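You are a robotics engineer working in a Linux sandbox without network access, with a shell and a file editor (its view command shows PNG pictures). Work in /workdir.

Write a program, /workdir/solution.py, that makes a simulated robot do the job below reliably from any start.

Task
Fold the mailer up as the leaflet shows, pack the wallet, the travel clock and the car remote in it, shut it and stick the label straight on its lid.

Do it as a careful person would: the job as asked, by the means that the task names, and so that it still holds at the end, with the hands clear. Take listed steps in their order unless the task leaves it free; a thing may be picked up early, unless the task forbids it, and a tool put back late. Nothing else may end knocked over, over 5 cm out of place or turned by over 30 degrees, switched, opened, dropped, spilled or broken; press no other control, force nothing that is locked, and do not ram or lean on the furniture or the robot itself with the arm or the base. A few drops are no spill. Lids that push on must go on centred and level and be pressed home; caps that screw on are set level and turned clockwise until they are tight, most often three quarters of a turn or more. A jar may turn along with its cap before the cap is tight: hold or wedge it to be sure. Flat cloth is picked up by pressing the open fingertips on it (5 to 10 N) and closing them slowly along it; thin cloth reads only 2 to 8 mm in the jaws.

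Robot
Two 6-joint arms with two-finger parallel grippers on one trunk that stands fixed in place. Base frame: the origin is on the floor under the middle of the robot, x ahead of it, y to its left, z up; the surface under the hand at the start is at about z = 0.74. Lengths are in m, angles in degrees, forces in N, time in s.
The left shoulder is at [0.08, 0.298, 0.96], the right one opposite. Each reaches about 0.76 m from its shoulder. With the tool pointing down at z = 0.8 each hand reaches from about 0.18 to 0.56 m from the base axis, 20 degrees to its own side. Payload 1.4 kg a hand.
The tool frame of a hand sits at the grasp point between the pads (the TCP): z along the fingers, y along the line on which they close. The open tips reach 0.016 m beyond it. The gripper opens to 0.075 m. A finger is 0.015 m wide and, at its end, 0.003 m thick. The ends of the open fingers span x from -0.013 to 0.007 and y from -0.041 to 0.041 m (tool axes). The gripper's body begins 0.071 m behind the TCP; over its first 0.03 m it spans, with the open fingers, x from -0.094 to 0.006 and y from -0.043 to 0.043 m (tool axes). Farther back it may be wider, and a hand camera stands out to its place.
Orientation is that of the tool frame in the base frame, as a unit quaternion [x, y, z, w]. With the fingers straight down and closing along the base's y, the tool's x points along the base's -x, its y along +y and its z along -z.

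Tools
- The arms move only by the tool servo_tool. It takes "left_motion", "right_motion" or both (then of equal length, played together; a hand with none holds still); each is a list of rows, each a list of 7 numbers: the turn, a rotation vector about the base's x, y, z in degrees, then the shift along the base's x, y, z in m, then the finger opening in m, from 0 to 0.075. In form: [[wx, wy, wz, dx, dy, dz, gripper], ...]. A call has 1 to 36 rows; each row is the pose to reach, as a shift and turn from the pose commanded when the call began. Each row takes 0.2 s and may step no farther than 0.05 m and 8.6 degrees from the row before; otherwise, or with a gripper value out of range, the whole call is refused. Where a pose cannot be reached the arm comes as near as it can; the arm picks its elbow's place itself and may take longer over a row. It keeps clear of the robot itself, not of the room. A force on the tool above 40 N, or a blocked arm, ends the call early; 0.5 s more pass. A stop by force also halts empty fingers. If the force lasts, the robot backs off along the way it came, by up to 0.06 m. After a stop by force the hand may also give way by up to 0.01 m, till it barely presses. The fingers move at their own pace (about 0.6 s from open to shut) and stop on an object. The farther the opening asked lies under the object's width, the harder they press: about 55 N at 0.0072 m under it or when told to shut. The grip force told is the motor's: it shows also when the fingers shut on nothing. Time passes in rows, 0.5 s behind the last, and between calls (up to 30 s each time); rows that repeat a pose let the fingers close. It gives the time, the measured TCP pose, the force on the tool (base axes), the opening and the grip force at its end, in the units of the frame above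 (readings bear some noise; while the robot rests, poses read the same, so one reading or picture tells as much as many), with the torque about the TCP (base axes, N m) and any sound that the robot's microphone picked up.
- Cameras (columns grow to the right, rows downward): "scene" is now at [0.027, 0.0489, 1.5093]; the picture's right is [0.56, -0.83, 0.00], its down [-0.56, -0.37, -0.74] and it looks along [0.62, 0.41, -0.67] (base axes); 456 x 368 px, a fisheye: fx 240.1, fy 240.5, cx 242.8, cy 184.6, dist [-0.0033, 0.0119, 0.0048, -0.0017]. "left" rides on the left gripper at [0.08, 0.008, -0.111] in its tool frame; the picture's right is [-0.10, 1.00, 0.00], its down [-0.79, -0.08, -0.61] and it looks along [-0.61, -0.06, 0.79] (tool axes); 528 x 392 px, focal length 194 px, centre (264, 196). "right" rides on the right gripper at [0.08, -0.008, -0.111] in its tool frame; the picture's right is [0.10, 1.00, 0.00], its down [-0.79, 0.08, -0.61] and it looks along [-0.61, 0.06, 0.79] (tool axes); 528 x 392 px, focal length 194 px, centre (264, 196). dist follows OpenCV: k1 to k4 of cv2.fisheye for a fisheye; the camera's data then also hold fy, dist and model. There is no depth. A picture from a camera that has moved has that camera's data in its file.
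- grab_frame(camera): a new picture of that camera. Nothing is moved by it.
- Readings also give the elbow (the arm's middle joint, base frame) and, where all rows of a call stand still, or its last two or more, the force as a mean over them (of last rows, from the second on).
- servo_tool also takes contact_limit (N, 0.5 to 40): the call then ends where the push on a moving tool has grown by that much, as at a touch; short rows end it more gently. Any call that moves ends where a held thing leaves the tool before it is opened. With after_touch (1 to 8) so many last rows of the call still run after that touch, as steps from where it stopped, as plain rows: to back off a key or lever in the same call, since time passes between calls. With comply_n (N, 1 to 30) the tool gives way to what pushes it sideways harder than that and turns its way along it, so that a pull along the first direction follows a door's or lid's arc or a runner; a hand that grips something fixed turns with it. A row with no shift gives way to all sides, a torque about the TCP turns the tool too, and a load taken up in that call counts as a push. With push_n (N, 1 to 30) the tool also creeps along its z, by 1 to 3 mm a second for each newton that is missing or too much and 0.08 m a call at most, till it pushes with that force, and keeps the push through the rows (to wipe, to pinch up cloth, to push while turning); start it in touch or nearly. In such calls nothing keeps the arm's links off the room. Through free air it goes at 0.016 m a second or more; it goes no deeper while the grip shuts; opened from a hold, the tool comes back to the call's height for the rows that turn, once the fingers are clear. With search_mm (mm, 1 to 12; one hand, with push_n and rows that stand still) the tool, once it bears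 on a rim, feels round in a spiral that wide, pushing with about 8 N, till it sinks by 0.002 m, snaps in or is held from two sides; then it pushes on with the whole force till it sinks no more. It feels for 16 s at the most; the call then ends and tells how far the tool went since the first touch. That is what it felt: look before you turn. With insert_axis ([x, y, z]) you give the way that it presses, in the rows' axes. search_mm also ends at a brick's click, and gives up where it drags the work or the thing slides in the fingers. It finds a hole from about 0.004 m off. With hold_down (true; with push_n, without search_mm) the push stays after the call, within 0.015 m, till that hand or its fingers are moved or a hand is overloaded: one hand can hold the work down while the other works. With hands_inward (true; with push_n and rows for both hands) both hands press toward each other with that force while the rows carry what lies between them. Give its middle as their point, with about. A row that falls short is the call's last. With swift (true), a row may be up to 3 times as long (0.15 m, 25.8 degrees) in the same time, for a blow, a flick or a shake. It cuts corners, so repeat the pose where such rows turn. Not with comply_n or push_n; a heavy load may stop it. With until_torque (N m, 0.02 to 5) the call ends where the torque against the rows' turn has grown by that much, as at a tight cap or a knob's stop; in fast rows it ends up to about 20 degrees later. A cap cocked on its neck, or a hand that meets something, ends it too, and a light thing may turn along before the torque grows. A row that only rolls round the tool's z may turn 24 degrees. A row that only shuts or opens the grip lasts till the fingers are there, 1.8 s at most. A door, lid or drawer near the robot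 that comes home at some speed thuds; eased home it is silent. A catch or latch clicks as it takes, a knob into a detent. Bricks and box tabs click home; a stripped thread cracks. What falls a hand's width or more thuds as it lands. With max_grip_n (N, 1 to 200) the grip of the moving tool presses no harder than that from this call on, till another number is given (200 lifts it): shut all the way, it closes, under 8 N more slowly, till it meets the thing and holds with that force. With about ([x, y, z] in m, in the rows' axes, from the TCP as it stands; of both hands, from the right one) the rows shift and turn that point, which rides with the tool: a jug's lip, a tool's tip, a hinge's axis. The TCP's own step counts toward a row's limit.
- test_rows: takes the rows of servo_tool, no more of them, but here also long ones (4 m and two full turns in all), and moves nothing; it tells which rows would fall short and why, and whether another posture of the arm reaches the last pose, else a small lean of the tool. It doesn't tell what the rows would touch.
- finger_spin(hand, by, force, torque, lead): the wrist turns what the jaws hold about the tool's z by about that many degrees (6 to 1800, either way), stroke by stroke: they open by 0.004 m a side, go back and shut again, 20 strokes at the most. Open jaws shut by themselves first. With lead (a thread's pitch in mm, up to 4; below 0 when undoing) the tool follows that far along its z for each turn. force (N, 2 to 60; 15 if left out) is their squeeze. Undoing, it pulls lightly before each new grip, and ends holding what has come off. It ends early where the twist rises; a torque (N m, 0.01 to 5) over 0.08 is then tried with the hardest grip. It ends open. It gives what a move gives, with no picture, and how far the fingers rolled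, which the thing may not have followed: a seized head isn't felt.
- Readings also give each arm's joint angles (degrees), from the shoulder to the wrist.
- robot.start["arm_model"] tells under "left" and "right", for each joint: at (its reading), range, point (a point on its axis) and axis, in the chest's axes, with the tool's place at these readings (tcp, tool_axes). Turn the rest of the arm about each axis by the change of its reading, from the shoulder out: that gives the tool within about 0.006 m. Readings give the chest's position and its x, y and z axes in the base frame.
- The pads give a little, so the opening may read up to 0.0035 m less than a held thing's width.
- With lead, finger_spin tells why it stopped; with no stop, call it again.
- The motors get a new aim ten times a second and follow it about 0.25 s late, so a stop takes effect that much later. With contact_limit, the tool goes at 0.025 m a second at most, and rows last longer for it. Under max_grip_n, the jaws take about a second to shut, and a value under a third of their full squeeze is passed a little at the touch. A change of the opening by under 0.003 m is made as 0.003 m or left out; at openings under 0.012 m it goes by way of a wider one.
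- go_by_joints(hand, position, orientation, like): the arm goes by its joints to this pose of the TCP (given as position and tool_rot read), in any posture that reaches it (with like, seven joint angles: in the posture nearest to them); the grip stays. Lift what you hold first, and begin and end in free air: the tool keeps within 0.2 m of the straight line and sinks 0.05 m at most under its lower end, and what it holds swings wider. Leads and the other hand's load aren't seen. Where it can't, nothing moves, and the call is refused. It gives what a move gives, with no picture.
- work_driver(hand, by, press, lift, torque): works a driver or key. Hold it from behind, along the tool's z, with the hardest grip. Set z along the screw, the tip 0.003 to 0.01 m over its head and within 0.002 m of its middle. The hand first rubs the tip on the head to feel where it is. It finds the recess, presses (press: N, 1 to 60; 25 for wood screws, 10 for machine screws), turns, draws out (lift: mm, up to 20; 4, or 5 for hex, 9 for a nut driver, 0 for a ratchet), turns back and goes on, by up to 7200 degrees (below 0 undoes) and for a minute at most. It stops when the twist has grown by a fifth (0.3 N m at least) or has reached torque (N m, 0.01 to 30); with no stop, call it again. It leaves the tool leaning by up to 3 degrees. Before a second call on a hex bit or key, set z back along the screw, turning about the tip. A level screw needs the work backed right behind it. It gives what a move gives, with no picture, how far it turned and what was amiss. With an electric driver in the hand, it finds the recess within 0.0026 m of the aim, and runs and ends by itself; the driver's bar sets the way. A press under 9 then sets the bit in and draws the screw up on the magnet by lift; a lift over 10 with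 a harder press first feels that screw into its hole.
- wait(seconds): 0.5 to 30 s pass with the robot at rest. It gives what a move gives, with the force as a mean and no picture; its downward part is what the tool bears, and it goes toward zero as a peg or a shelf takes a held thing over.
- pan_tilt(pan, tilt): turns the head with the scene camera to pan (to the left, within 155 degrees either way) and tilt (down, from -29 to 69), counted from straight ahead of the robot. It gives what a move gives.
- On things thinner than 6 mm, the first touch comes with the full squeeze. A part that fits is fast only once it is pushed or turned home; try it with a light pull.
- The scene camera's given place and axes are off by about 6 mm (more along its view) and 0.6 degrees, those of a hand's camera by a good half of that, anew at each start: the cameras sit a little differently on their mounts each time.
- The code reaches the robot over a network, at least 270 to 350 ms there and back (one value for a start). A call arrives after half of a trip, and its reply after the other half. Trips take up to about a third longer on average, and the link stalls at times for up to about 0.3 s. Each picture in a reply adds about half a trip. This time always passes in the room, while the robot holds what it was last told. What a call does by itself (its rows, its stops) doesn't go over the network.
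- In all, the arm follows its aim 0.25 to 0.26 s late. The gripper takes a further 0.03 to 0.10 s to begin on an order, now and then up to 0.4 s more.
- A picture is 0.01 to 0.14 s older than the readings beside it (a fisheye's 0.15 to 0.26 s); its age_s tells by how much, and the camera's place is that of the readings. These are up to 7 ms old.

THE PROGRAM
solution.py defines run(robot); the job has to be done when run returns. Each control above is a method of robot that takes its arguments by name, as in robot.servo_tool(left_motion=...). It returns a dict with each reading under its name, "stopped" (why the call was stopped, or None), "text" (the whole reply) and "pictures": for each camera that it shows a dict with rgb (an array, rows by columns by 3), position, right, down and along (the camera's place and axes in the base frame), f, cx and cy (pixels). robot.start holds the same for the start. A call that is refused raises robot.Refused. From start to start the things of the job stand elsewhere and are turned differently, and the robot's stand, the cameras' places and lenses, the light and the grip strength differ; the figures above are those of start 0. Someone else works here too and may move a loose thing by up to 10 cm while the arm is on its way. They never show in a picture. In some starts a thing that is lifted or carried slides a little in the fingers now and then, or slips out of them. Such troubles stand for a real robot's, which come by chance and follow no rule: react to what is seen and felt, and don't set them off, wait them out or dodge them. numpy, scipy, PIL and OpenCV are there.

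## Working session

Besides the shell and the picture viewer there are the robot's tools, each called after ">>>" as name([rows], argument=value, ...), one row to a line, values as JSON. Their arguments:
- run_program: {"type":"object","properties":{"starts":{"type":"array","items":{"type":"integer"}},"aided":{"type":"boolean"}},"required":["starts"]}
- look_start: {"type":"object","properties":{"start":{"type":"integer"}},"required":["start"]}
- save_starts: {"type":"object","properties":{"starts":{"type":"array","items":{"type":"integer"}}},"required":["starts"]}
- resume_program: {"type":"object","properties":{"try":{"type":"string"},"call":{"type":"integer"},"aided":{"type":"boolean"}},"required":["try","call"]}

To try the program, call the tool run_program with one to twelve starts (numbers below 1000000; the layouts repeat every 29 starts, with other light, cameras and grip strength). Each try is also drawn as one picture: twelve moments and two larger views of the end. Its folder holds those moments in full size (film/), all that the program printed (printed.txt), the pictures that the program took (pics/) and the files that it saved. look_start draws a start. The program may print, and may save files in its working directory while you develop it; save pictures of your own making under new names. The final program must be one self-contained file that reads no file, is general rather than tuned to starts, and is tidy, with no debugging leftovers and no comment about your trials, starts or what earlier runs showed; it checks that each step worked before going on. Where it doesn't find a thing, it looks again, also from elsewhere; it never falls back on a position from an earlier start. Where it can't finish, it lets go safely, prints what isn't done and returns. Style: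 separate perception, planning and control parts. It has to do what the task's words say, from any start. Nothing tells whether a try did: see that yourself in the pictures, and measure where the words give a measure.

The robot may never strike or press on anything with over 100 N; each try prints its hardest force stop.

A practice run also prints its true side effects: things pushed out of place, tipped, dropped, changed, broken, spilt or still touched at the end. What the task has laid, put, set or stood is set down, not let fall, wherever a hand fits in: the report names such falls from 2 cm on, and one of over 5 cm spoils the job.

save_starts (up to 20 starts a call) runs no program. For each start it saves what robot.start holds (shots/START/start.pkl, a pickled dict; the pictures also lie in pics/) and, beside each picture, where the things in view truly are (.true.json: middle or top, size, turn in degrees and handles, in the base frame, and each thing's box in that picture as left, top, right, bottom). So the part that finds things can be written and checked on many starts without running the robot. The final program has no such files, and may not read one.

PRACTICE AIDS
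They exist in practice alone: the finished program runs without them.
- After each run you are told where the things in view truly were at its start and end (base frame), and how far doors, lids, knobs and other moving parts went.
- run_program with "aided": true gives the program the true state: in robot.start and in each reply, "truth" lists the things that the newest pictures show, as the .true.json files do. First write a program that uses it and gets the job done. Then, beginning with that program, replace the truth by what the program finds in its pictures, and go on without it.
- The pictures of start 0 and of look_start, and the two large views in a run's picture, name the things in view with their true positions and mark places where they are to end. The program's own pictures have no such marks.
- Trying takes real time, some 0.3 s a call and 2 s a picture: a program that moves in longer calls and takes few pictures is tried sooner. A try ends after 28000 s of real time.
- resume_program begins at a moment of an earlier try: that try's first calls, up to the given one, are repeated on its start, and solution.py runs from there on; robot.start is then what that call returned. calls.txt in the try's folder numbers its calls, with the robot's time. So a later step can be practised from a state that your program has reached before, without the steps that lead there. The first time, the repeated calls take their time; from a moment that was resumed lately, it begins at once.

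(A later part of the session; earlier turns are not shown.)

```bash
cd /workdir; sed -n 305,452p src/3_planning.py
```

```text
def roll_side():
    """The open jaws catch outer and inner wall as a V, stand it up and close it."""
    def fork(x, z, lean, grip=75, force=(0, 0, 0), y=5, **timing):
        return Aim((x, y, z), rot(Y, lean) @ stance(36), grip, force, finger=1, **timing)

    def vee(outer, fold, height, push):
        up, inward = cs(outer), cs(outer + 90)
        top = [98, 1.5] + 72 * up + 6 * cs(outer + ramp(fold, [105, 170], [12, 55]))
        inner_tip = top + 48 * cs(outer + fold) + 2 * cs(outer + fold - 90)
        across = [98, 1.5] + height * up - 1.5 * inward - inner_tip
        return fork(*inner_tip, -bearing(*across), np.hypot(*across), (push * inward[0], 0, push * inward[1]),
                    ramp(fold, [105, 170], [5, 10]))

    return [fork(200, 150, 30, 20), fork(197, 90, 30, 20, pace=20, dwell=2), fork(170, 94, 40, 45, pace=6),
            fork(134, 97, 50, force=(-1, 0, 0), pace=6), fork(112, 83, 50, force=(-1, 0, -1), pace=6, dwell=2),
            vee(45, 105, 66, 1).but(pace=6, dwell=4),
            *sweep(lambda a: vee(a, ramp(a, [45, 65], [105, 98]), ramp(a, [45, 70], [66, 55]), 2), 50, 90, pace=5, dwell=2),
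            *sweep(lambda f: vee(90, f, ramp(f, [100, 165], [55, 29]), 1), 105, 165, pace=4, dwell=3), on_roll(88, 16, dwell=3)]


def lean_on_roll(press):
    """The palm presses the roll down while the inner finger alone leans on the inner wall."""
    return [on_roll(84, 26, x=97), on_roll(76, 26, x=97, pace=5), on_roll(75, 26, 10, 97, pace=5, dwell=2),
            on_roll(75, 26, 10, 96, 8, 6, dwell=2), on_roll(75, 26, press, 96, 8, 10, dwell=2)]


def leave_roll():
    return [on_roll(78, 26, x=96, dwell=1), on_roll(90, 26), on_roll(170, 26, pace=20).shifted((0, -28, 0))]


def on_tuck(grip, press=0, up=0, angle=0, **timing):
    c, s = cs(angle)
    return Aim((45 + up, 49 - (32 + up) * s, 167.5 + (32 + up) * c), rot(X, angle) @ stance(0, 50, 90), grip, (0, 0, -press), **timing)


def hold_tuck():
    return [on_tuck(30, up=50, pace=20), on_tuck(30, dwell=3), on_tuck(0, dwell=3), on_tuck(0, 8, dwell=1)]


def fold_wing(peak):
    def at(a, effort=1, out=48, up=55, off=0):
        marks = [0, 40, 100, 160]
        axes = stance(0, ramp(a, marks, [42, 48, 52, 65]), 30, ramp(a, marks, [-22, -25, -30, -50]))
        wing = part(RIGHT, 'wing')
        return behind_panel(wing, {'back': 90, wing: a}, (87 + out, 120 + up), axes, effort * ramp(a, [0, 15, 160], [0, 3.5, 3]), off)

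    return [Aim((210, 70, 170), stance(0, 45, 30, -25)), at(0, 0, 90, off=20).but(pace=20), at(0, 0, off=12).but(pace=20),
            *sweep(at, 5, peak, pace=6, dwell=3), *sweep(lambda a: at(a, 0), peak - 10, 80, 10), at(80, 0, off=20),
            at(80, 0, up=120, off=70)]


def hold_wing(angle):
    c, s = cs(angle)
    axes = rot(Z, 90 - angle) @ stance(55)
    at = Aim((87 + 42 * c, 49 - 42 * s, 124.5), axes, dwell=3)
    return [at.drawn_back(90, grip=25, dwell=0, pace=20), at.but(grip=25), at, at.but(force=np.array([0., 0, -2]), dwell=1)]


def crease_tuck():
    """From the hold on the tuck flap, bends it forward and lets go."""
    return [*sweep(lambda a: on_tuck(0, 6, angle=a), 0, 70, pace=8, dwell=2), *sweep(lambda a: on_tuck(0, angle=a), 65, 45, pace=8),
            on_tuck(30, angle=45, dwell=2), on_tuck(30, up=55, angle=45, pace=20), on_tuck(75, up=55, angle=20, pace=20)]


def lid_points(lid, tuck, on_flap, on_lid):
    """(y, z) of two points on the outer faces of the tuck flap and of the lid, so far from the crease between them."""
    crease = np.array([49, 72.5]) + 95 * cs(lid + 90)
    return crease + on_flap * cs(lid + tuck + 90) + 1.5 * cs(lid + tuck), crease - on_lid * cs(lid + 90) + 1.5 * cs(lid)


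def across_lid(point, forward, grip, force, finger=1, lean=25):
    return Aim((0, *point), rot(X, forward) @ stance(0, lean, 90), grip, (0, *force), finger=finger, edge=5, pace=8)


def push_tuck(angle, effort=1., off=0, radius=42):
    """The front finger on the tuck flap, the other behind the lid."""
    c, s = cs(angle)
    point = lid_points(0, angle, radius, 0)[0] + [ramp(angle, [50, 90], [2, 0]), 0] + off * cs(angle)
    force = effort * ramp(angle, [38, 70], [1, 5.5])
    return across_lid(point, ramp(angle, [60, 115], [0, -8]), 75, (-0.8 * force * c, -force * s), lean=ramp(angle, [35, 100], [52, 48]))


def fold_tuck():
    return [push_tuck(15, 0, 20, 85).but(pace=20), push_tuck(38, 0, 15).but(pace=20, dwell=2), *sweep(push_tuck, 40, 140, pace=8, dwell=3),
            *sweep(lambda a: push_tuck(a, 0), 130, 80, 10, pace=8), push_tuck(80, 0, 8, 34).but(dwell=2),
            *sweep(lambda a: push_tuck(a, ramp(a, [80, 120], [0, 0.5]), radius=34), 80, 115, pace=8, dwell=2)]


def clasp_lid(lid, wider=0, push=0):
    """The jaws round the V of lid and tuck flap."""
    on_flap, on_lid = lid_points(lid, 122, 34, 22)
    across = on_lid - on_flap
    return across_lid(on_flap, bearing(*across), np.hypot(*across) + wider, (0.3 * push, -push - ramp(lid, [0, 20], [0, 4])),
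                      lean=ramp(lid, [5, 50], [48, 28]))


def push_lid(lid, press, forward=0, grip=60):
    return across_lid(lid_points(lid, 0, 0, 24)[1], forward, grip, (0, -press), finger=-1)


def lower_lid():
    return sweep(clasp_lid, 5, 70, pace=8, dwell=2)


def press_lid_home(press=12):
    return [push_lid(70, 4, 20, 38), push_lid(70, 4, 10, 48), push_lid(70, 4), *sweep(lambda a: push_lid(a, 6), 75, 90, pace=5),
            push_lid(90, press).but(dwell=3), push_lid(90, 0), push_lid(90, 0).shifted((0, 0, 50))]


def watch_points():
    """Places beside the mailer from which a hand's camera sees it whole, the best first."""
    return [Aim((x, y, z), stance(forward, lean), 75, pace=30, dwell=2)
            for x, y, z, forward, lean in ((200, 20, 170, 5, 45), (200, -10, 170, 18, 42), (200, -40, 180, 30, 40), (200, 40, 210, 0, 30))]


# ---- The items and the label -----------------------------------------------------------------------------------------

# Where each item lies in the box, and the leads of the fingers with which it can be put there.
PACKING = {'remote': (np.eye(3), np.array([38, 3, 7.]), (40,)),
           'clock': (np.eye(3), np.array([-28, 3, 7.]), (40,)),
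           'wallet': (rot(X, 13) @ rot(Z, -90), np.array([0, 9, 31.]), (20, 10, 28, 0))}
ANY_LEAD = (20, 30, 10, 40, 0, -12, -24)


def grasp(name, forward):
    """The jaws across an item, in its frame."""
    return Aim((0, 0.3 * forward, 5.5), stance(forward), min(ITEM_SIZES[name][0] + 24, 75))


def load_of(name, forward):
    """Spheres in the tool's frame that cover an item in the jaws."""
    (R, p), (width, length, height) = grasp(name, forward).tool, ITEM_SIZES[name]
    middles = np.array([(x * (width / 2 - 10), y * (length / 2 - 10), height / 2) for x in (-1, 0, 1) for y in (-1, -1 / 3, 1 / 3, 1)])
    return np.c_[(middles - p) @ R, np.full(len(middles), 14.)]


def take_up(hold):
    return [hold.drawn_back(70, dwell=2), hold.but(dwell=1), hold.but(grip=0, dwell=3), hold.shifted((0, 0, 35), grip=0)]


def put_down(hold, width):
    return [hold.shifted((0, 0, 35), grip=0), hold.but(grip=0, pace=7, dwell=2), hold.but(grip=width + 12, dwell=3),
            hold.drawn_back(70, grip=width + 12, pace=15)]


def put_in_box(name, forward):
    R, t, _ = PACKING[name]
    hold, loose = grasp(name, forward).moved(R, t).but(grip=0), ITEM_SIZES[name][0] + 5
```

```bash
cd /workdir; cat src/4_control.py src/5_job.py
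```

```text
# ======================================================================================================================
# Control
# ======================================================================================================================

NOTHING = np.zeros((0, 4))


class Hand:
    """One arm: its readings, its last waypoint and what its motors were last told.

    The joints are springs with friction. The motors are told to go beyond a waypoint by what the wanted force bends the
    arm, and to lead in the way that each joint last turned.
    """

    LAG = np.array([0.15, 0.28, 0.24, 0.17, 0.22, 0.2])

    def __init__(self, side):
        self.side, self.name = side, NAME[side]
        self.arm = self.nominal = Arm(side)
        self.load = NOTHING

    def read(self, reply):
        self.pose = (Rotation.from_quat(reply[f'{self.name}_tool_rot']).as_matrix(),
                     1000 * np.array(reply[f'{self.name}_position']) - TABLE_TOP)
        joints = np.delete(reply[f'{self.name}_joint angles'], 2) - [0, 0, 0, 0, 90, 0]
        self.motors = (joints * [self.side, 1, 1, 1, self.side, self.side] + self.nominal.solve(*self.pose)) / 2
        self.width = 1000 * reply[f'{self.name}_width']

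    def rest(self, grip):
        """Takes the measured pose as the commanded one."""
        self.sent, self.lead, self.grip = self.nominal.solve(*self.pose), np.zeros(6), grip
        self.settle(self.arm.from_motors(self.sent))

    def settle(self, q):
        R, p = self.arm.tool(q)
        self.q, self.aim = q, Aim(p, R, self.grip, depth=16)

    def bent_motors(self):
        """The motors' angles, less what the links give under the load that the motors' springs show."""
        return self.motors - Arm.SAG * (self.sent - self.LAG * self.lead - self.motors) / (Arm.GIVE - Arm.SAG)

    def tool(self):
        return self.arm.tool(self.arm.from_motors(self.bent_motors()))

    def miss(self):
        """The way from where the tool's point is to where it should be."""
        R, p = self.tool()
        return self.aim.point - p - R @ self.aim.at

    def spheres(self):
        return self.arm.spheres(self.q, max(self.grip, self.width), self.load)

    def steps(self, q, grip, torques=0):
        """Rows of motor angles and opening that go through joint angles."""
        if self.arm.slack(q + Arm.GIVE * torques).min() < 0:
            raise Trouble(f'the {self.name} hand cannot reach that far')
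        rows = []
        for joints, motors in zip(q, self.arm.to_motors(q) + Arm.GIVE * torques):
            self.lead, self.q = np.clip(self.lead + (joints - self.q) / 0.08, -1, 1), joints
            rows.append([*(motors + self.LAG * self.lead), grip])
        self.grip = grip
        return rows

    def rows_for(self, aim):
        (R0, p0), (R, p) = self.aim.tool, aim.tool
        effort = np.r_[aim.force - self.aim.force, 10 * (aim.torque - self.aim.torque)]
        need = max(np.linalg.norm(p - p0) / aim.pace, np.linalg.norm(turn_between(R0, R)) / 6, np.linalg.norm(effort) / 2.5)
        return max(1, int(np.ceil(need - 1e-6)))

    def straight_to(self, aim, count, dwell):
        share = np.minimum(np.arange(1, count + dwell + 1) / count, 1)[:, None]
        R0, p0 = self.aim.tool
        R = rotation(share * turn_between(R0, aim.axes)) @ R0
        point, force, torque = (a + share * (b - a) for a, b in ((p0 + R0 @ aim.at, aim.point), (self.aim.force, aim.force),
                                                                 (self.aim.torque, aim.torque)))
        q = self.arm.solve(R, point - R @ aim.at)
        rows = self.steps(q, aim.grip, self.arm.torques(self.arm.links(q), point, force, torque))
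        self.aim = aim
        return rows

    def by_joints(self, route, grip, pace):
        rows = []
        for a, b in zip(route, route[1:]):
            R, p = self.arm.tool(np.linspace(a, b, 11))
            need = max(np.linalg.norm(np.diff(p, axis=0), axis=1).max() / pace,
                       np.linalg.norm(turn_between(R[:-1], R[1:]), axis=1).max() / 7.5)
            count = int(np.ceil(10 * need + 0.5))
            share = np.minimum(np.arange(1, count + 2) / (count - 0.5), 1)[:, None]
            rows += self.steps(a + share * (b - a), grip)
        self.settle(route[-1])
        return rows


class Rig:
    """Both arms and the cameras."""

    def __init__(self, robot, world):
        self.robot, self.world = robot, world
        self.hands = {side: Hand(side) for side in SIDES}
        self.clicks = 0
        self.read(robot.start)
        for hand in self.hands.values():
            hand.rest(hand.width)
            self.anchor(hand)

    def read(self, reply):
        self.clicks += str(reply.get('heard', '')).count('click')
        for hand in self.hands.values():
            hand.read(reply)

    def grab(self, camera):
        name = NAME.get(camera, camera)
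        return self.robot.grab_frame(camera=name)['pictures'][name]

    def turn_head(self, pan, tilt):
        self.read(self.robot.pan_tilt(pan=pan, tilt=tilt))
        self.read(self.robot.wait(seconds=0.5))

    def anchor(self, hand):
        """Makes sure of the commanded pose, from which all rows count. The hand is in free air."""
        R, p = hand.nominal.tool(hand.sent)
        self.read(self.robot.go_by_joints(hand=hand.name, position=((p + TABLE_TOP) / 1000).tolist(),
                                          orientation=Rotation.from_matrix(R).as_quat().tolist()))
        hand.adrift = False

    def play(self, rows, **options):
        """Sends each hand's rows of motor angles and opening. The shorter list waits at its end."""
        count = max(map(len, rows.values()))
        tracks = {side: np.array([[*self.hands[side].sent, r[0][6]], *r] + [r[-1]] * (count - len(r))) for side, r in rows.items()}
        splits = np.ones(count)
        for side, track in tracks.items():
            R, p = self.hands[side].nominal.tool(track[:, :6])
            splits = np.max([splits, np.linalg.norm(np.diff(p, axis=0), axis=1) / 45,
                             np.linalg.norm(turn_between(R[:-1], R[1:]), axis=1) / 8.2], axis=0)
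        times = np.concatenate([n + np.arange(1, k + 1) / k for n, k in enumerate(np.ceil(splits).astype(int))])
        tracks = {side: np.stack([np.interp(times, np.arange(count + 1), column) for column in track.T], 1)
                  for side, track in tracks.items()}
        while count := min(36, *map(len, tracks.values())):
            done = self.send({side: track[:count] for side, track in tracks.items()}, options)
            tracks = {side: track[done:] for side, track in tracks.items()}

    def send(self, tracks, options):
        """One call. Gives the number of rows done: after a slip from the jaws the rest is still to do."""
        motions = {}
        for side, track in tracks.items():
            hand = self.hands[side]
            (R0, p0), (R, p) = hand.nominal.tool(hand.sent), hand.nominal.tool(track[:, :6])
            motions[f'{hand.name}_motion'] = np.hstack([turn_between(R0, R), (p - p0) / 1000, track[:, 6:].clip(0, 75) / 1000]).tolist()
            hand.sent = track[-1, :6]
        reply = self.robot.servo_tool(**motions, **options)
        self.read(reply)
        stop = reply['stopped'] or next((key for key in reply if 'out of reach' in key), None)
        if not stop:
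            return len(track)
        if 'held thing' not in stop or any(len(self.hands[side].load) for side in tracks):
            for hand in self.hands.values():
                hand.rest(hand.grip if hand.width > hand.grip else hand.width)
                hand.adrift = True
            raise Trouble(stop)
        done, back = int(re.search(r'row (\d+)', stop)[1]), {}
        for side, hand in self.hands.items():
            goal = tracks[side][done - 1] if side in tracks else [*hand.sent, hand.grip]
            hand.sent = hand.nominal.solve(*hand.pose)
            back[side] = list(np.linspace([*hand.sent, goal[6]], goal, 6)[1:])
        self.play(back)
        return done

    def move(self, plans, **options):
        """Takes hands straight through their waypoints; in step if they have equally many."""
        plans = {side: aims for side, aims in plans.items() if aims}
        groups = [list(plans)] if len(set(map(len, plans.values()))) == 1 else [[side] for side in plans]
        rows = {side: [] for side in plans}
        try:
            for group in groups:
                for aims in zip(*(plans[side] for side in group)):
                    count = max(self.hands[side].rows_for(aim) for side, aim in zip(group, aims))
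                    for side, aim in zip(group, aims):
                        rows[side] += self.hands[side].straight_to(aim, count, max(a.dwell for a in aims))
        except Trouble:
            for hand in self.hands.values():
                hand.settle(hand.arm.from_motors(hand.motors))
            raise
        if rows:
            self.play(rows, **options)

    def travel(self, side, aim, but=(), pace=35):
        """Takes a hand through free air to a waypoint."""
        hand, goal = self.hands[side], self.hands[side].arm.solve(*aim.tool)
        if hand.arm.slack(goal) < 0:
            raise Trouble(f'the {hand.name} hand cannot reach that far')
        route = arm_route(hand, goal, max(aim.grip, hand.width), self.world.obstacles(but), self.hands[-side])
        rows = hand.by_joints(route, aim.grip, pace)
        self.play({side: rows + rows[-1:] * aim.dwell})
        if hand.adrift:
            self.anchor(hand)

    def trim(self, side, directions, tolerance=2, limit=12):
        """Corrects the force of the last waypoint till the tool's point is there, as seen along some directions."""
        hand = self.hands[side]
        for _ in range(3):
            miss = directions @ hand.miss()
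            if np.linalg.norm(miss) < tolerance:
                break
            levers = hand.arm.torques(hand.arm.links(hand.q), hand.aim.point, directions)
            give = 1000 * (levers * np.radians(Arm.GIVE)) @ levers.T
            force = hand.aim.force + 0.8 * np.linalg.solve(give, miss) @ directions
            self.move({side: [hand.aim.but(force=force * min(1, limit / np.linalg.norm(force)), dwell=2)]})

    def withdraw(self, side):
        """Eases off, lets go and draws the fingers back, wherever they are."""
        hand = self.hands[side]
        R, p = hand.tool()
        here = Aim(p, R, hand.grip, depth=16, dwell=1)
        opened = here.but(grip=min(75, hand.width + 14), dwell=3)
        ways = [opened.shifted(way, dwell=0) for way in (-70 * R[:, 2], (0, 0, 70), -30 * R[:, 2])]
        hand.load = NOTHING
        hand.settle(hand.arm.solve(R, p))
        self.move({side: [here, opened] + [way for way in ways if hand.arm.slack(hand.arm.solve(*way.tool)) > 1][:1]})


# ======================================================================================================================
# The job
# ======================================================================================================================

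class Worker:
    """What all steps share: doing manoeuvres on the mailer, looking at it and trying again."""

    def __init__(self, robot):
        self.world = World()
        self.rig = Rig(robot, self.world)
        self.hands, self.poses, self.folds = self.rig.hands, self.world.poses, self.world.folds
        self.eyes = Eyes(self.rig, self.world)
        self.planner = Planner(self.world, self.hands)
        self.holds = {}                     # for each hand that holds the mailer, the mailer's pose as that hand has it

    def go_on(self, plans):
        self.rig.move({side: placed(aims, side, self.holds.get(side, self.poses['mailer'])) for side, aims in plans.items()})

    def do(self, plans):
        for side, aims in plans.items():
            self.rig.travel(side, aims[0].for_side(side).placed(self.poses['mailer']))
        self.go_on({side: aims[1:] for side, aims in plans.items()})

    def hold(self, plans):
        self.do(plans)
        self.holds.update({side: self.poses['mailer'] for side in plans})

    def release(self, plans):
        self.go_on({side: aims[-2::-1] for side, aims in plans.items()})
        for side in plans:
            del self.holds[side]

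    def slide(self, holds, stage):
        """The hands that hold the mailer at these waypoints take it to its place for a stage."""
        if not self.planner.is_placed(stage):
            start = self.poses['mailer']
            route = poses_between(start, start + pose_change(start, self.planner.places[stage]))
            self.rig.move({side: [aim.for_side(side).placed(pose) for pose in route] for side, aim in holds.items()})
            self.poses['mailer'] = route[-1]
            self.holds.update({side: route[-1] for side in holds})

    def go_to(self, side, aim):
        if np.linalg.norm(self.hands[side].aim.tool[1] - aim.tool[1]) > 25:
            self.rig.travel(side, aim)

    def park(self):
        for side in SIDES:
            self.go_to(side, parked(side))

    def look(self, scans=None):
        """Measures the mailer with all cameras, if need be again with the free hands out of the way."""
        for where in (self.planner.watch_point, parked, self.planner.watch_point):
            for side in SIDES:
                if side not in self.holds:
                    self.go_to(side, where(side))
            if self.eyes.track_mailer(self.eyes.pictures('scene', *SIDES), scans or {}):
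                return
        raise Trouble('the mailer is not to be made out')

    def back_off(self):
        for side, hand in self.hands.items():
            middles, radii = hand.spheres()
            if hand.adrift or min(clearance(middles, radii, self.world.obstacles()), (middles[:, 2] - radii).min()) < 10:
                self.rig.withdraw(side)
        self.holds.clear()

    def until(self, done, step, check, failure, tries=4):
        """Repeats a step, which is told how often it has been tried, and a check, till it has worked."""
        for attempt in range(tries):
            if done():
                return
            try:
                step(attempt)
            except Trouble as trouble:
                print(f'interrupted: {trouble}')
                self.back_off()
            check()
        if not done():
            raise Trouble(failure)

    def crease(self, name, least, step, scan, tries=4):
        """Repeats a step till a fold stands at an angle at least."""
        def check():
            self.world.loose.add(name)
            self.look({name: scan})

        self.until(lambda: self.folds[name] >= least, step, check, f'the {name} panel does not stay folded', tries)


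class Preparer(Worker):
    """Finding the things, making room and bringing the blank to where it is folded."""

    HEAD_POSES = ((0, 60), (25, 52), (-25, 52))

    def survey(self):
        self.park()
        self.rig.turn_head(*self.HEAD_POSES[0])
        picture, = self.eyes.pictures('scene')
        self.world.table = find_table(picture)
        self.world.leaflet = find_leaflet(picture, self.world)
        self.poses['mailer'] = self.look_round('mailer', self.eyes.find_blank, picture)
        self.poses['feeder'] = self.poses['label'] = self.look_round('label', self.eyes.find_feeder, picture)
        for name in ITEM_SIZES:
            self.locate(name, picture)

    def look_round(self, name, find, picture):
        """What a finder makes of the picture, or else of new ones with the hands parked and the head turned."""
        found = find(picture)
        if found is None:
            self.park()
            for head in self.HEAD_POSES:
                self.rig.turn_head(*head)
                if (found := find(*self.eyes.pictures('scene'))) is not None:
                    break
            self.rig.turn_head(*self.HEAD_POSES[0])
        if found is None:
            raise Trouble(f'the {name} is not to be seen')
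        return found

    def locate(self, name, picture=None):
        picture = picture or self.eyes.pictures('scene')[0]
        self.poses[name] = self.look_round(name, lambda view: self.eyes.find_item(name, view), picture)

    def calibrate(self):
        """Measures the errors of the arms and the cameras from views of the flat blank."""
        self.eyes.calibration.placings.append(self.poses['mailer'])
        self.eyes.calibrate('scene')
        for side in SIDES:
            seen = 0
            for view in itertools.chain(self.planner.calibration_views(side), self.planner.calibration_views(side, 14)):
                self.rig.travel(side, view)
                self.eyes.notice_shift()
                seen += self.eyes.calibrate(side)
                if seen == 8:
                    break
            if seen < 5:
                raise Trouble(f'the {NAME[side]} hand does not see the blank')
            self.go_to(side, parked(side))
        self.eyes.calibrate('scene')
        picture, = self.eyes.pictures('scene')
        self.poses['feeder'] = self.poses['label'] = self.look_round('label', self.eyes.find_feeder, picture)

    def pick_up(self, name, leads):
        """Takes up an item, if some grasp has room, and gives that grasp."""
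        for _ in range(5):
            self.locate(name)
            choices = self.planner.grasps(name, self.poses[name], leads, self.world.obstacles(but=(name,)))
            if not choices:
                return None
            side, lead, turn = choices[0]
            hand, planned = self.hands[side], self.poses[name]
            self.go_to(-side, parked(-side))
            self.rig.travel(side, take_up(grasp(name, lead).placed(planned + [0, 0, turn]))[0])
            if not self.eyes.close_up(name, side) or np.linalg.norm(pose_change(planned, self.poses[name]) * [1, 1, 2]) > 35:
                self.go_to(side, parked(side))
                continue
            self.rig.move({side: take_up(grasp(name, lead).placed(self.poses[name] + [0, 0, turn]))})
            if abs(hand.width - ITEM_SIZES[name][0]) < 5:
                hand.load = load_of(name, lead)
                return side, lead, turn
            self.rig.withdraw(side)
        raise Trouble(f'the {name} cannot be taken up')

    def carry(self, name, side, aims):
        """Takes the item in a hand to the first waypoint, and sets it down by the others."""
        hand = self.hands[side]
        self.rig.travel(side, aims[0], but=(name,), pace=25)
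        if hand.width < ITEM_SIZES[name][0] - 6:
            raise Trouble(f'the {name} has slipped out of the jaws')
        hand.load = NOTHING
        self.rig.move({side: aims[1:]})

    def put_aside(self, name, space):
        """Moves an item to where it is out of the way and can be taken up for packing."""
        for _ in range(4):
            if choice := self.pick_up(name, ANY_LEAD):
                break
            side, aims, end = self.planner.raking(name)
            self.rig.travel(side, aims[0])
            self.rig.move({side: aims[1:]})
            self.poses[name] = end
            self.go_to(side, parked(side))
        else:
            raise Trouble(f'the {name} is out of reach')
        side, lead, turn = choice
        pose = self.planner.resting_place(name, side, lead, turn, space)
        pose = self.poses[name] + [0, 0, turn] if pose is None else pose
        self.carry(name, side, put_down(grasp(name, lead).placed(pose), ITEM_SIZES[name][0]))
        self.poses[name] = pose
        self.go_to(side, parked(side))

    def clear_the_way(self, stages, route=()):
        """Puts aside the items that lie in the way of some stages and of the blank's route."""
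        space = self.planner.work_space(stages, route)
        for name in sorted(ITEM_SIZES, key=lambda name: -abs(self.poses[name][1])):
            self.until(lambda: clearance(*space, self.world.shape(name)) > 14, lambda _: self.put_aside(name, space),
                       lambda: self.locate(name), f'the {name} lies in the way')

    def place_blank(self):
        def stroke(_):
            route = self.planner.blank_route()
            self.clear_the_way(list(self.planner.stages), route)
            plans, end = self.planner.drag_stroke(route)
            for side, aims in plans.items():
                self.rig.travel(side, aims[0])
            self.rig.move({side: aims[1:] for side, aims in plans.items()})
            self.poses['mailer'] = end

        self.planner.plan_places()
        self.until(lambda: self.planner.is_placed('prise'), stroke, self.look, 'the blank does not get to its place', 9)
        self.clear_the_way(list(self.planner.stages))


class Job(Preparer):
    """The steps of the leaflet."""

    def raise_inner_walls(self):
        """They are the handles by which the blank is held."""
        def prise(side, attempt):
            hold = {-side: hold_far_outer_wall(16 + 2 * attempt)}
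            self.hold(hold)
            self.do({side: prise_inner_wall(8 + 1.2 * attempt)})
            self.release(hold)

        self.look()
        for side in SIDES:
            self.crease(part(side, 'inner'), 30, lambda attempt: prise(side, attempt), range(0, 75, 4), 5)

    def with_inner_walls(self, stage, manoeuvre):
        """Both hands take the inner walls, bring the blank to its place for a stage, do a manoeuvre and let go."""
        self.hold({side: hold_inner_wall(self.folds[part(side, 'inner')]) for side in SIDES})
        self.slide({side: on_inner_wall(90, press=1) for side in SIDES}, stage)
        self.go_on({side: manoeuvre for side in SIDES})
        self.release({side: hold_inner_wall(50) for side in SIDES})

    def raise_long_walls(self):
        def tilt(wall):
            lead = TILTS[wall][1]
            self.with_inner_walls('tilt', regrip_inner_wall(0, lead) + tilt_base(wall) + regrip_inner_wall(lead, 0))

        def push(wall, attempt):
            if RIGHT not in self.holds:
                self.hold({RIGHT: hold_inner_wall(self.folds['right inner'], 72, 12)})
                self.look()
            self.do({LEFT: {'front': push_front_wall, 'back': push_back_wall}[wall](self.folds[wall], 145 + 4 * attempt)})

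        for wall in TILTS:
            self.crease(wall, 20, lambda _: tilt(wall), range(0, 60, 4))
        self.until(lambda: self.planner.is_placed('walls'), lambda _: self.with_inner_walls('walls', []), self.look,
                   'the blank does not get to its place')
        self.world.loose.add('lid')
        for wall in TILTS:
            self.crease(wall, 72, lambda attempt: push(wall, attempt), range(20, 104, 4))
        if RIGHT in self.holds:
            self.release({RIGHT: hold_inner_wall(50, 72, 12)})
            self.look()

    def hold_front(self, side, stage):
        """A hand holds the box by its front wall, at its place for a stage."""
        if side not in self.holds:
            hold = hold_front_wall(self.folds['front'])
            self.hold({side: hold[:-1]})
            self.slide({side: hold_front_wall(90, 1)[-1]}, stage)
            self.go_on({side: hold[-1:]})
            self.folds['front'] = 90
            self.look()

    def build_side(self, side):
        """Folds the ears in, rolls the side wall over them and presses it till its tabs click into the base."""
        outer, top, inner = (part(side, name) for name in ('outer', 'top', 'inner'))

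        def holding(manoeuvre):
            def step(attempt):
                self.hold_front(-side, NAME[side])
                self.do({side: manoeuvre(attempt)})
            return step

        def roll(attempt):
            self.crease('back', 81, holding(lambda n: push_back_wall(self.folds['back'], 102 + 4 * n)), range(40, 104, 4))
            self.crease(outer, 22, holding(lambda _: hoist_side(self.folds[inner])), range(0, 70, 4))
            holding(lambda _: roll_side() + lean_on_roll(24 + attempt))(attempt)
            for grip in (22, 18, 14, 0, 14, 0, 16, 0):
                if self.rig.clicks == clicks:
                    self.go_on({side: [on_roll(75, grip, 24 + attempt, 96, 8, 10, dwell=3)]})
            self.go_on({side: leave_roll()})
            self.folds.update({outer: 90, top: 90, inner: 90})

        for wall, peak in (('back', 150), ('front', 145)):
            self.crease(part(side, f'{wall} ear'), 65, holding(lambda n: fold_ear(wall, self.folds[wall], peak + 3 * n)), range(0, 104, 6))
        clicks = self.rig.clicks
        self.until(lambda: self.rig.clicks > clicks, roll, self.look, f'the {NAME[side]} side does not latch', 1)
        self.world.loose -= {name for name in PANELS if name.startswith(NAME[side])}
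        self.release({-side: hold_front_wall(90)})
        self.look()

    def place_box(self, stage):
        def move(_):
            self.hold_front(LEFT, stage)
            self.release({LEFT: hold_front_wall(90)})

        self.until(lambda: self.planner.is_placed(stage), move, self.look, 'the box does not get to its place')

    def fold_up(self):
        self.raise_inner_walls()
        self.raise_long_walls()
        for side in SIDES:
            self.build_side(side)

    def pack(self, name):
        def put_in(_):
            self.place_box('pack')
            choice = self.pick_up(name, PACKING[name][2])
            if not choice:
                self.put_aside(name, self.planner.work_space(['pack'], ()))
                return
            side, lead, _ = choice
            self.carry(name, side, [aim.placed(self.poses['mailer']) for aim in put_in_box(name, lead)])
            del self.poses[name]

        self.until(lambda: name not in self.poses, put_in, self.look, f'the {name} does not get into the box', 6)

    def fold_wings(self):
        def fold(side, attempt):
            hold = {-side: hold_tuck()}
            self.hold(hold)
            self.do({side: fold_wing(160 + 3 * attempt)})
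            self.release(hold)

        self.place_box('shut')
        for side in SIDES:
            self.crease(part(side, 'wing'), 76, lambda attempt: fold(side, attempt), range(0, 110, 4))

    def shut_lid(self):
        def close(_):
            wing = {LEFT: hold_wing(self.folds['left wing'])}
            self.hold({RIGHT: hold_tuck()})
            self.hold(wing)
            self.go_on({RIGHT: crease_tuck() + fold_tuck()})
            del self.holds[RIGHT]
            self.rig.trim(RIGHT, frame(self.poses['mailer'])[0].T[1:])
            self.go_on({RIGHT: [clasp_lid(0, wider, wider / 14).but(dwell=1) for wider in (36, 28, 20, 15, 10, 5, 0)]})
            self.release(wing)
            self.go_on({RIGHT: lower_lid()})
            self.rig.trim(RIGHT, np.eye(3)[2:])
            self.go_on({RIGHT: press_lid_home()})
            self.folds.update({'lid': 90, 'tuck': 90, **both('wing', 90)})

        self.crease('lid', 86, close, range(0, 94, 3), 1)

    def stick_label(self):
        peel = [aim.placed(self.poses['label']) for aim in peel_label()]
        self.rig.travel(RIGHT, peel[0])
        self.eyes.close_up('label', RIGHT)
        self.rig.move({RIGHT: [aim.placed(self.poses['label']) for aim in peel_label()]})
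        del self.poses['label']
        self.hands[RIGHT].load = np.array([[0, 0, 40, 42.]])
        self.do({RIGHT: lay_label()})
        self.hands[RIGHT].load = NOTHING
        press = dab(10 - LABEL_SPOT, 22, 8)
        self.hold({LEFT: press})
        self.go_on({RIGHT: leave_label()})
        self.release({LEFT: press})
        self.go_to(RIGHT, parked(RIGHT))
        for x, y in itertools.product((-20, 20), (22, 0, -22)):
            self.go_on({LEFT: dab(x - LABEL_SPOT, y, 10) + dab(x - LABEL_SPOT, y, 0)[-2::-1]})
        self.look()

    def steps(self):
        return [('find the things', self.survey), ('measure the arms', self.calibrate), ('lay the blank straight', self.place_blank),
                ('raise the inner walls', self.raise_inner_walls), ('raise the long walls', self.raise_long_walls),
                *((f'build the {NAME[side]} side', partial(self.build_side, side)) for side in SIDES),
                *((f'pack the {name}', partial(self.pack, name)) for name in PACKING),
                ('fold the wings', self.fold_wings), ('shut the lid', self.shut_lid), ('stick the label on', self.stick_label)]


def run(robot):
    job = Job(robot)
    steps = job.steps()
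    try:
        while steps:
            steps[0][1]()
            del steps[0]
    except (Trouble, robot.Refused) as trouble:
        print(f'Giving up: {trouble}. Not done: {", ".join(title for title, _ in steps)}.')
    try:
        job.back_off()
        job.park()
    except (Trouble, robot.Refused) as trouble:
        print(f'The hands are not parked: {trouble}.')
```

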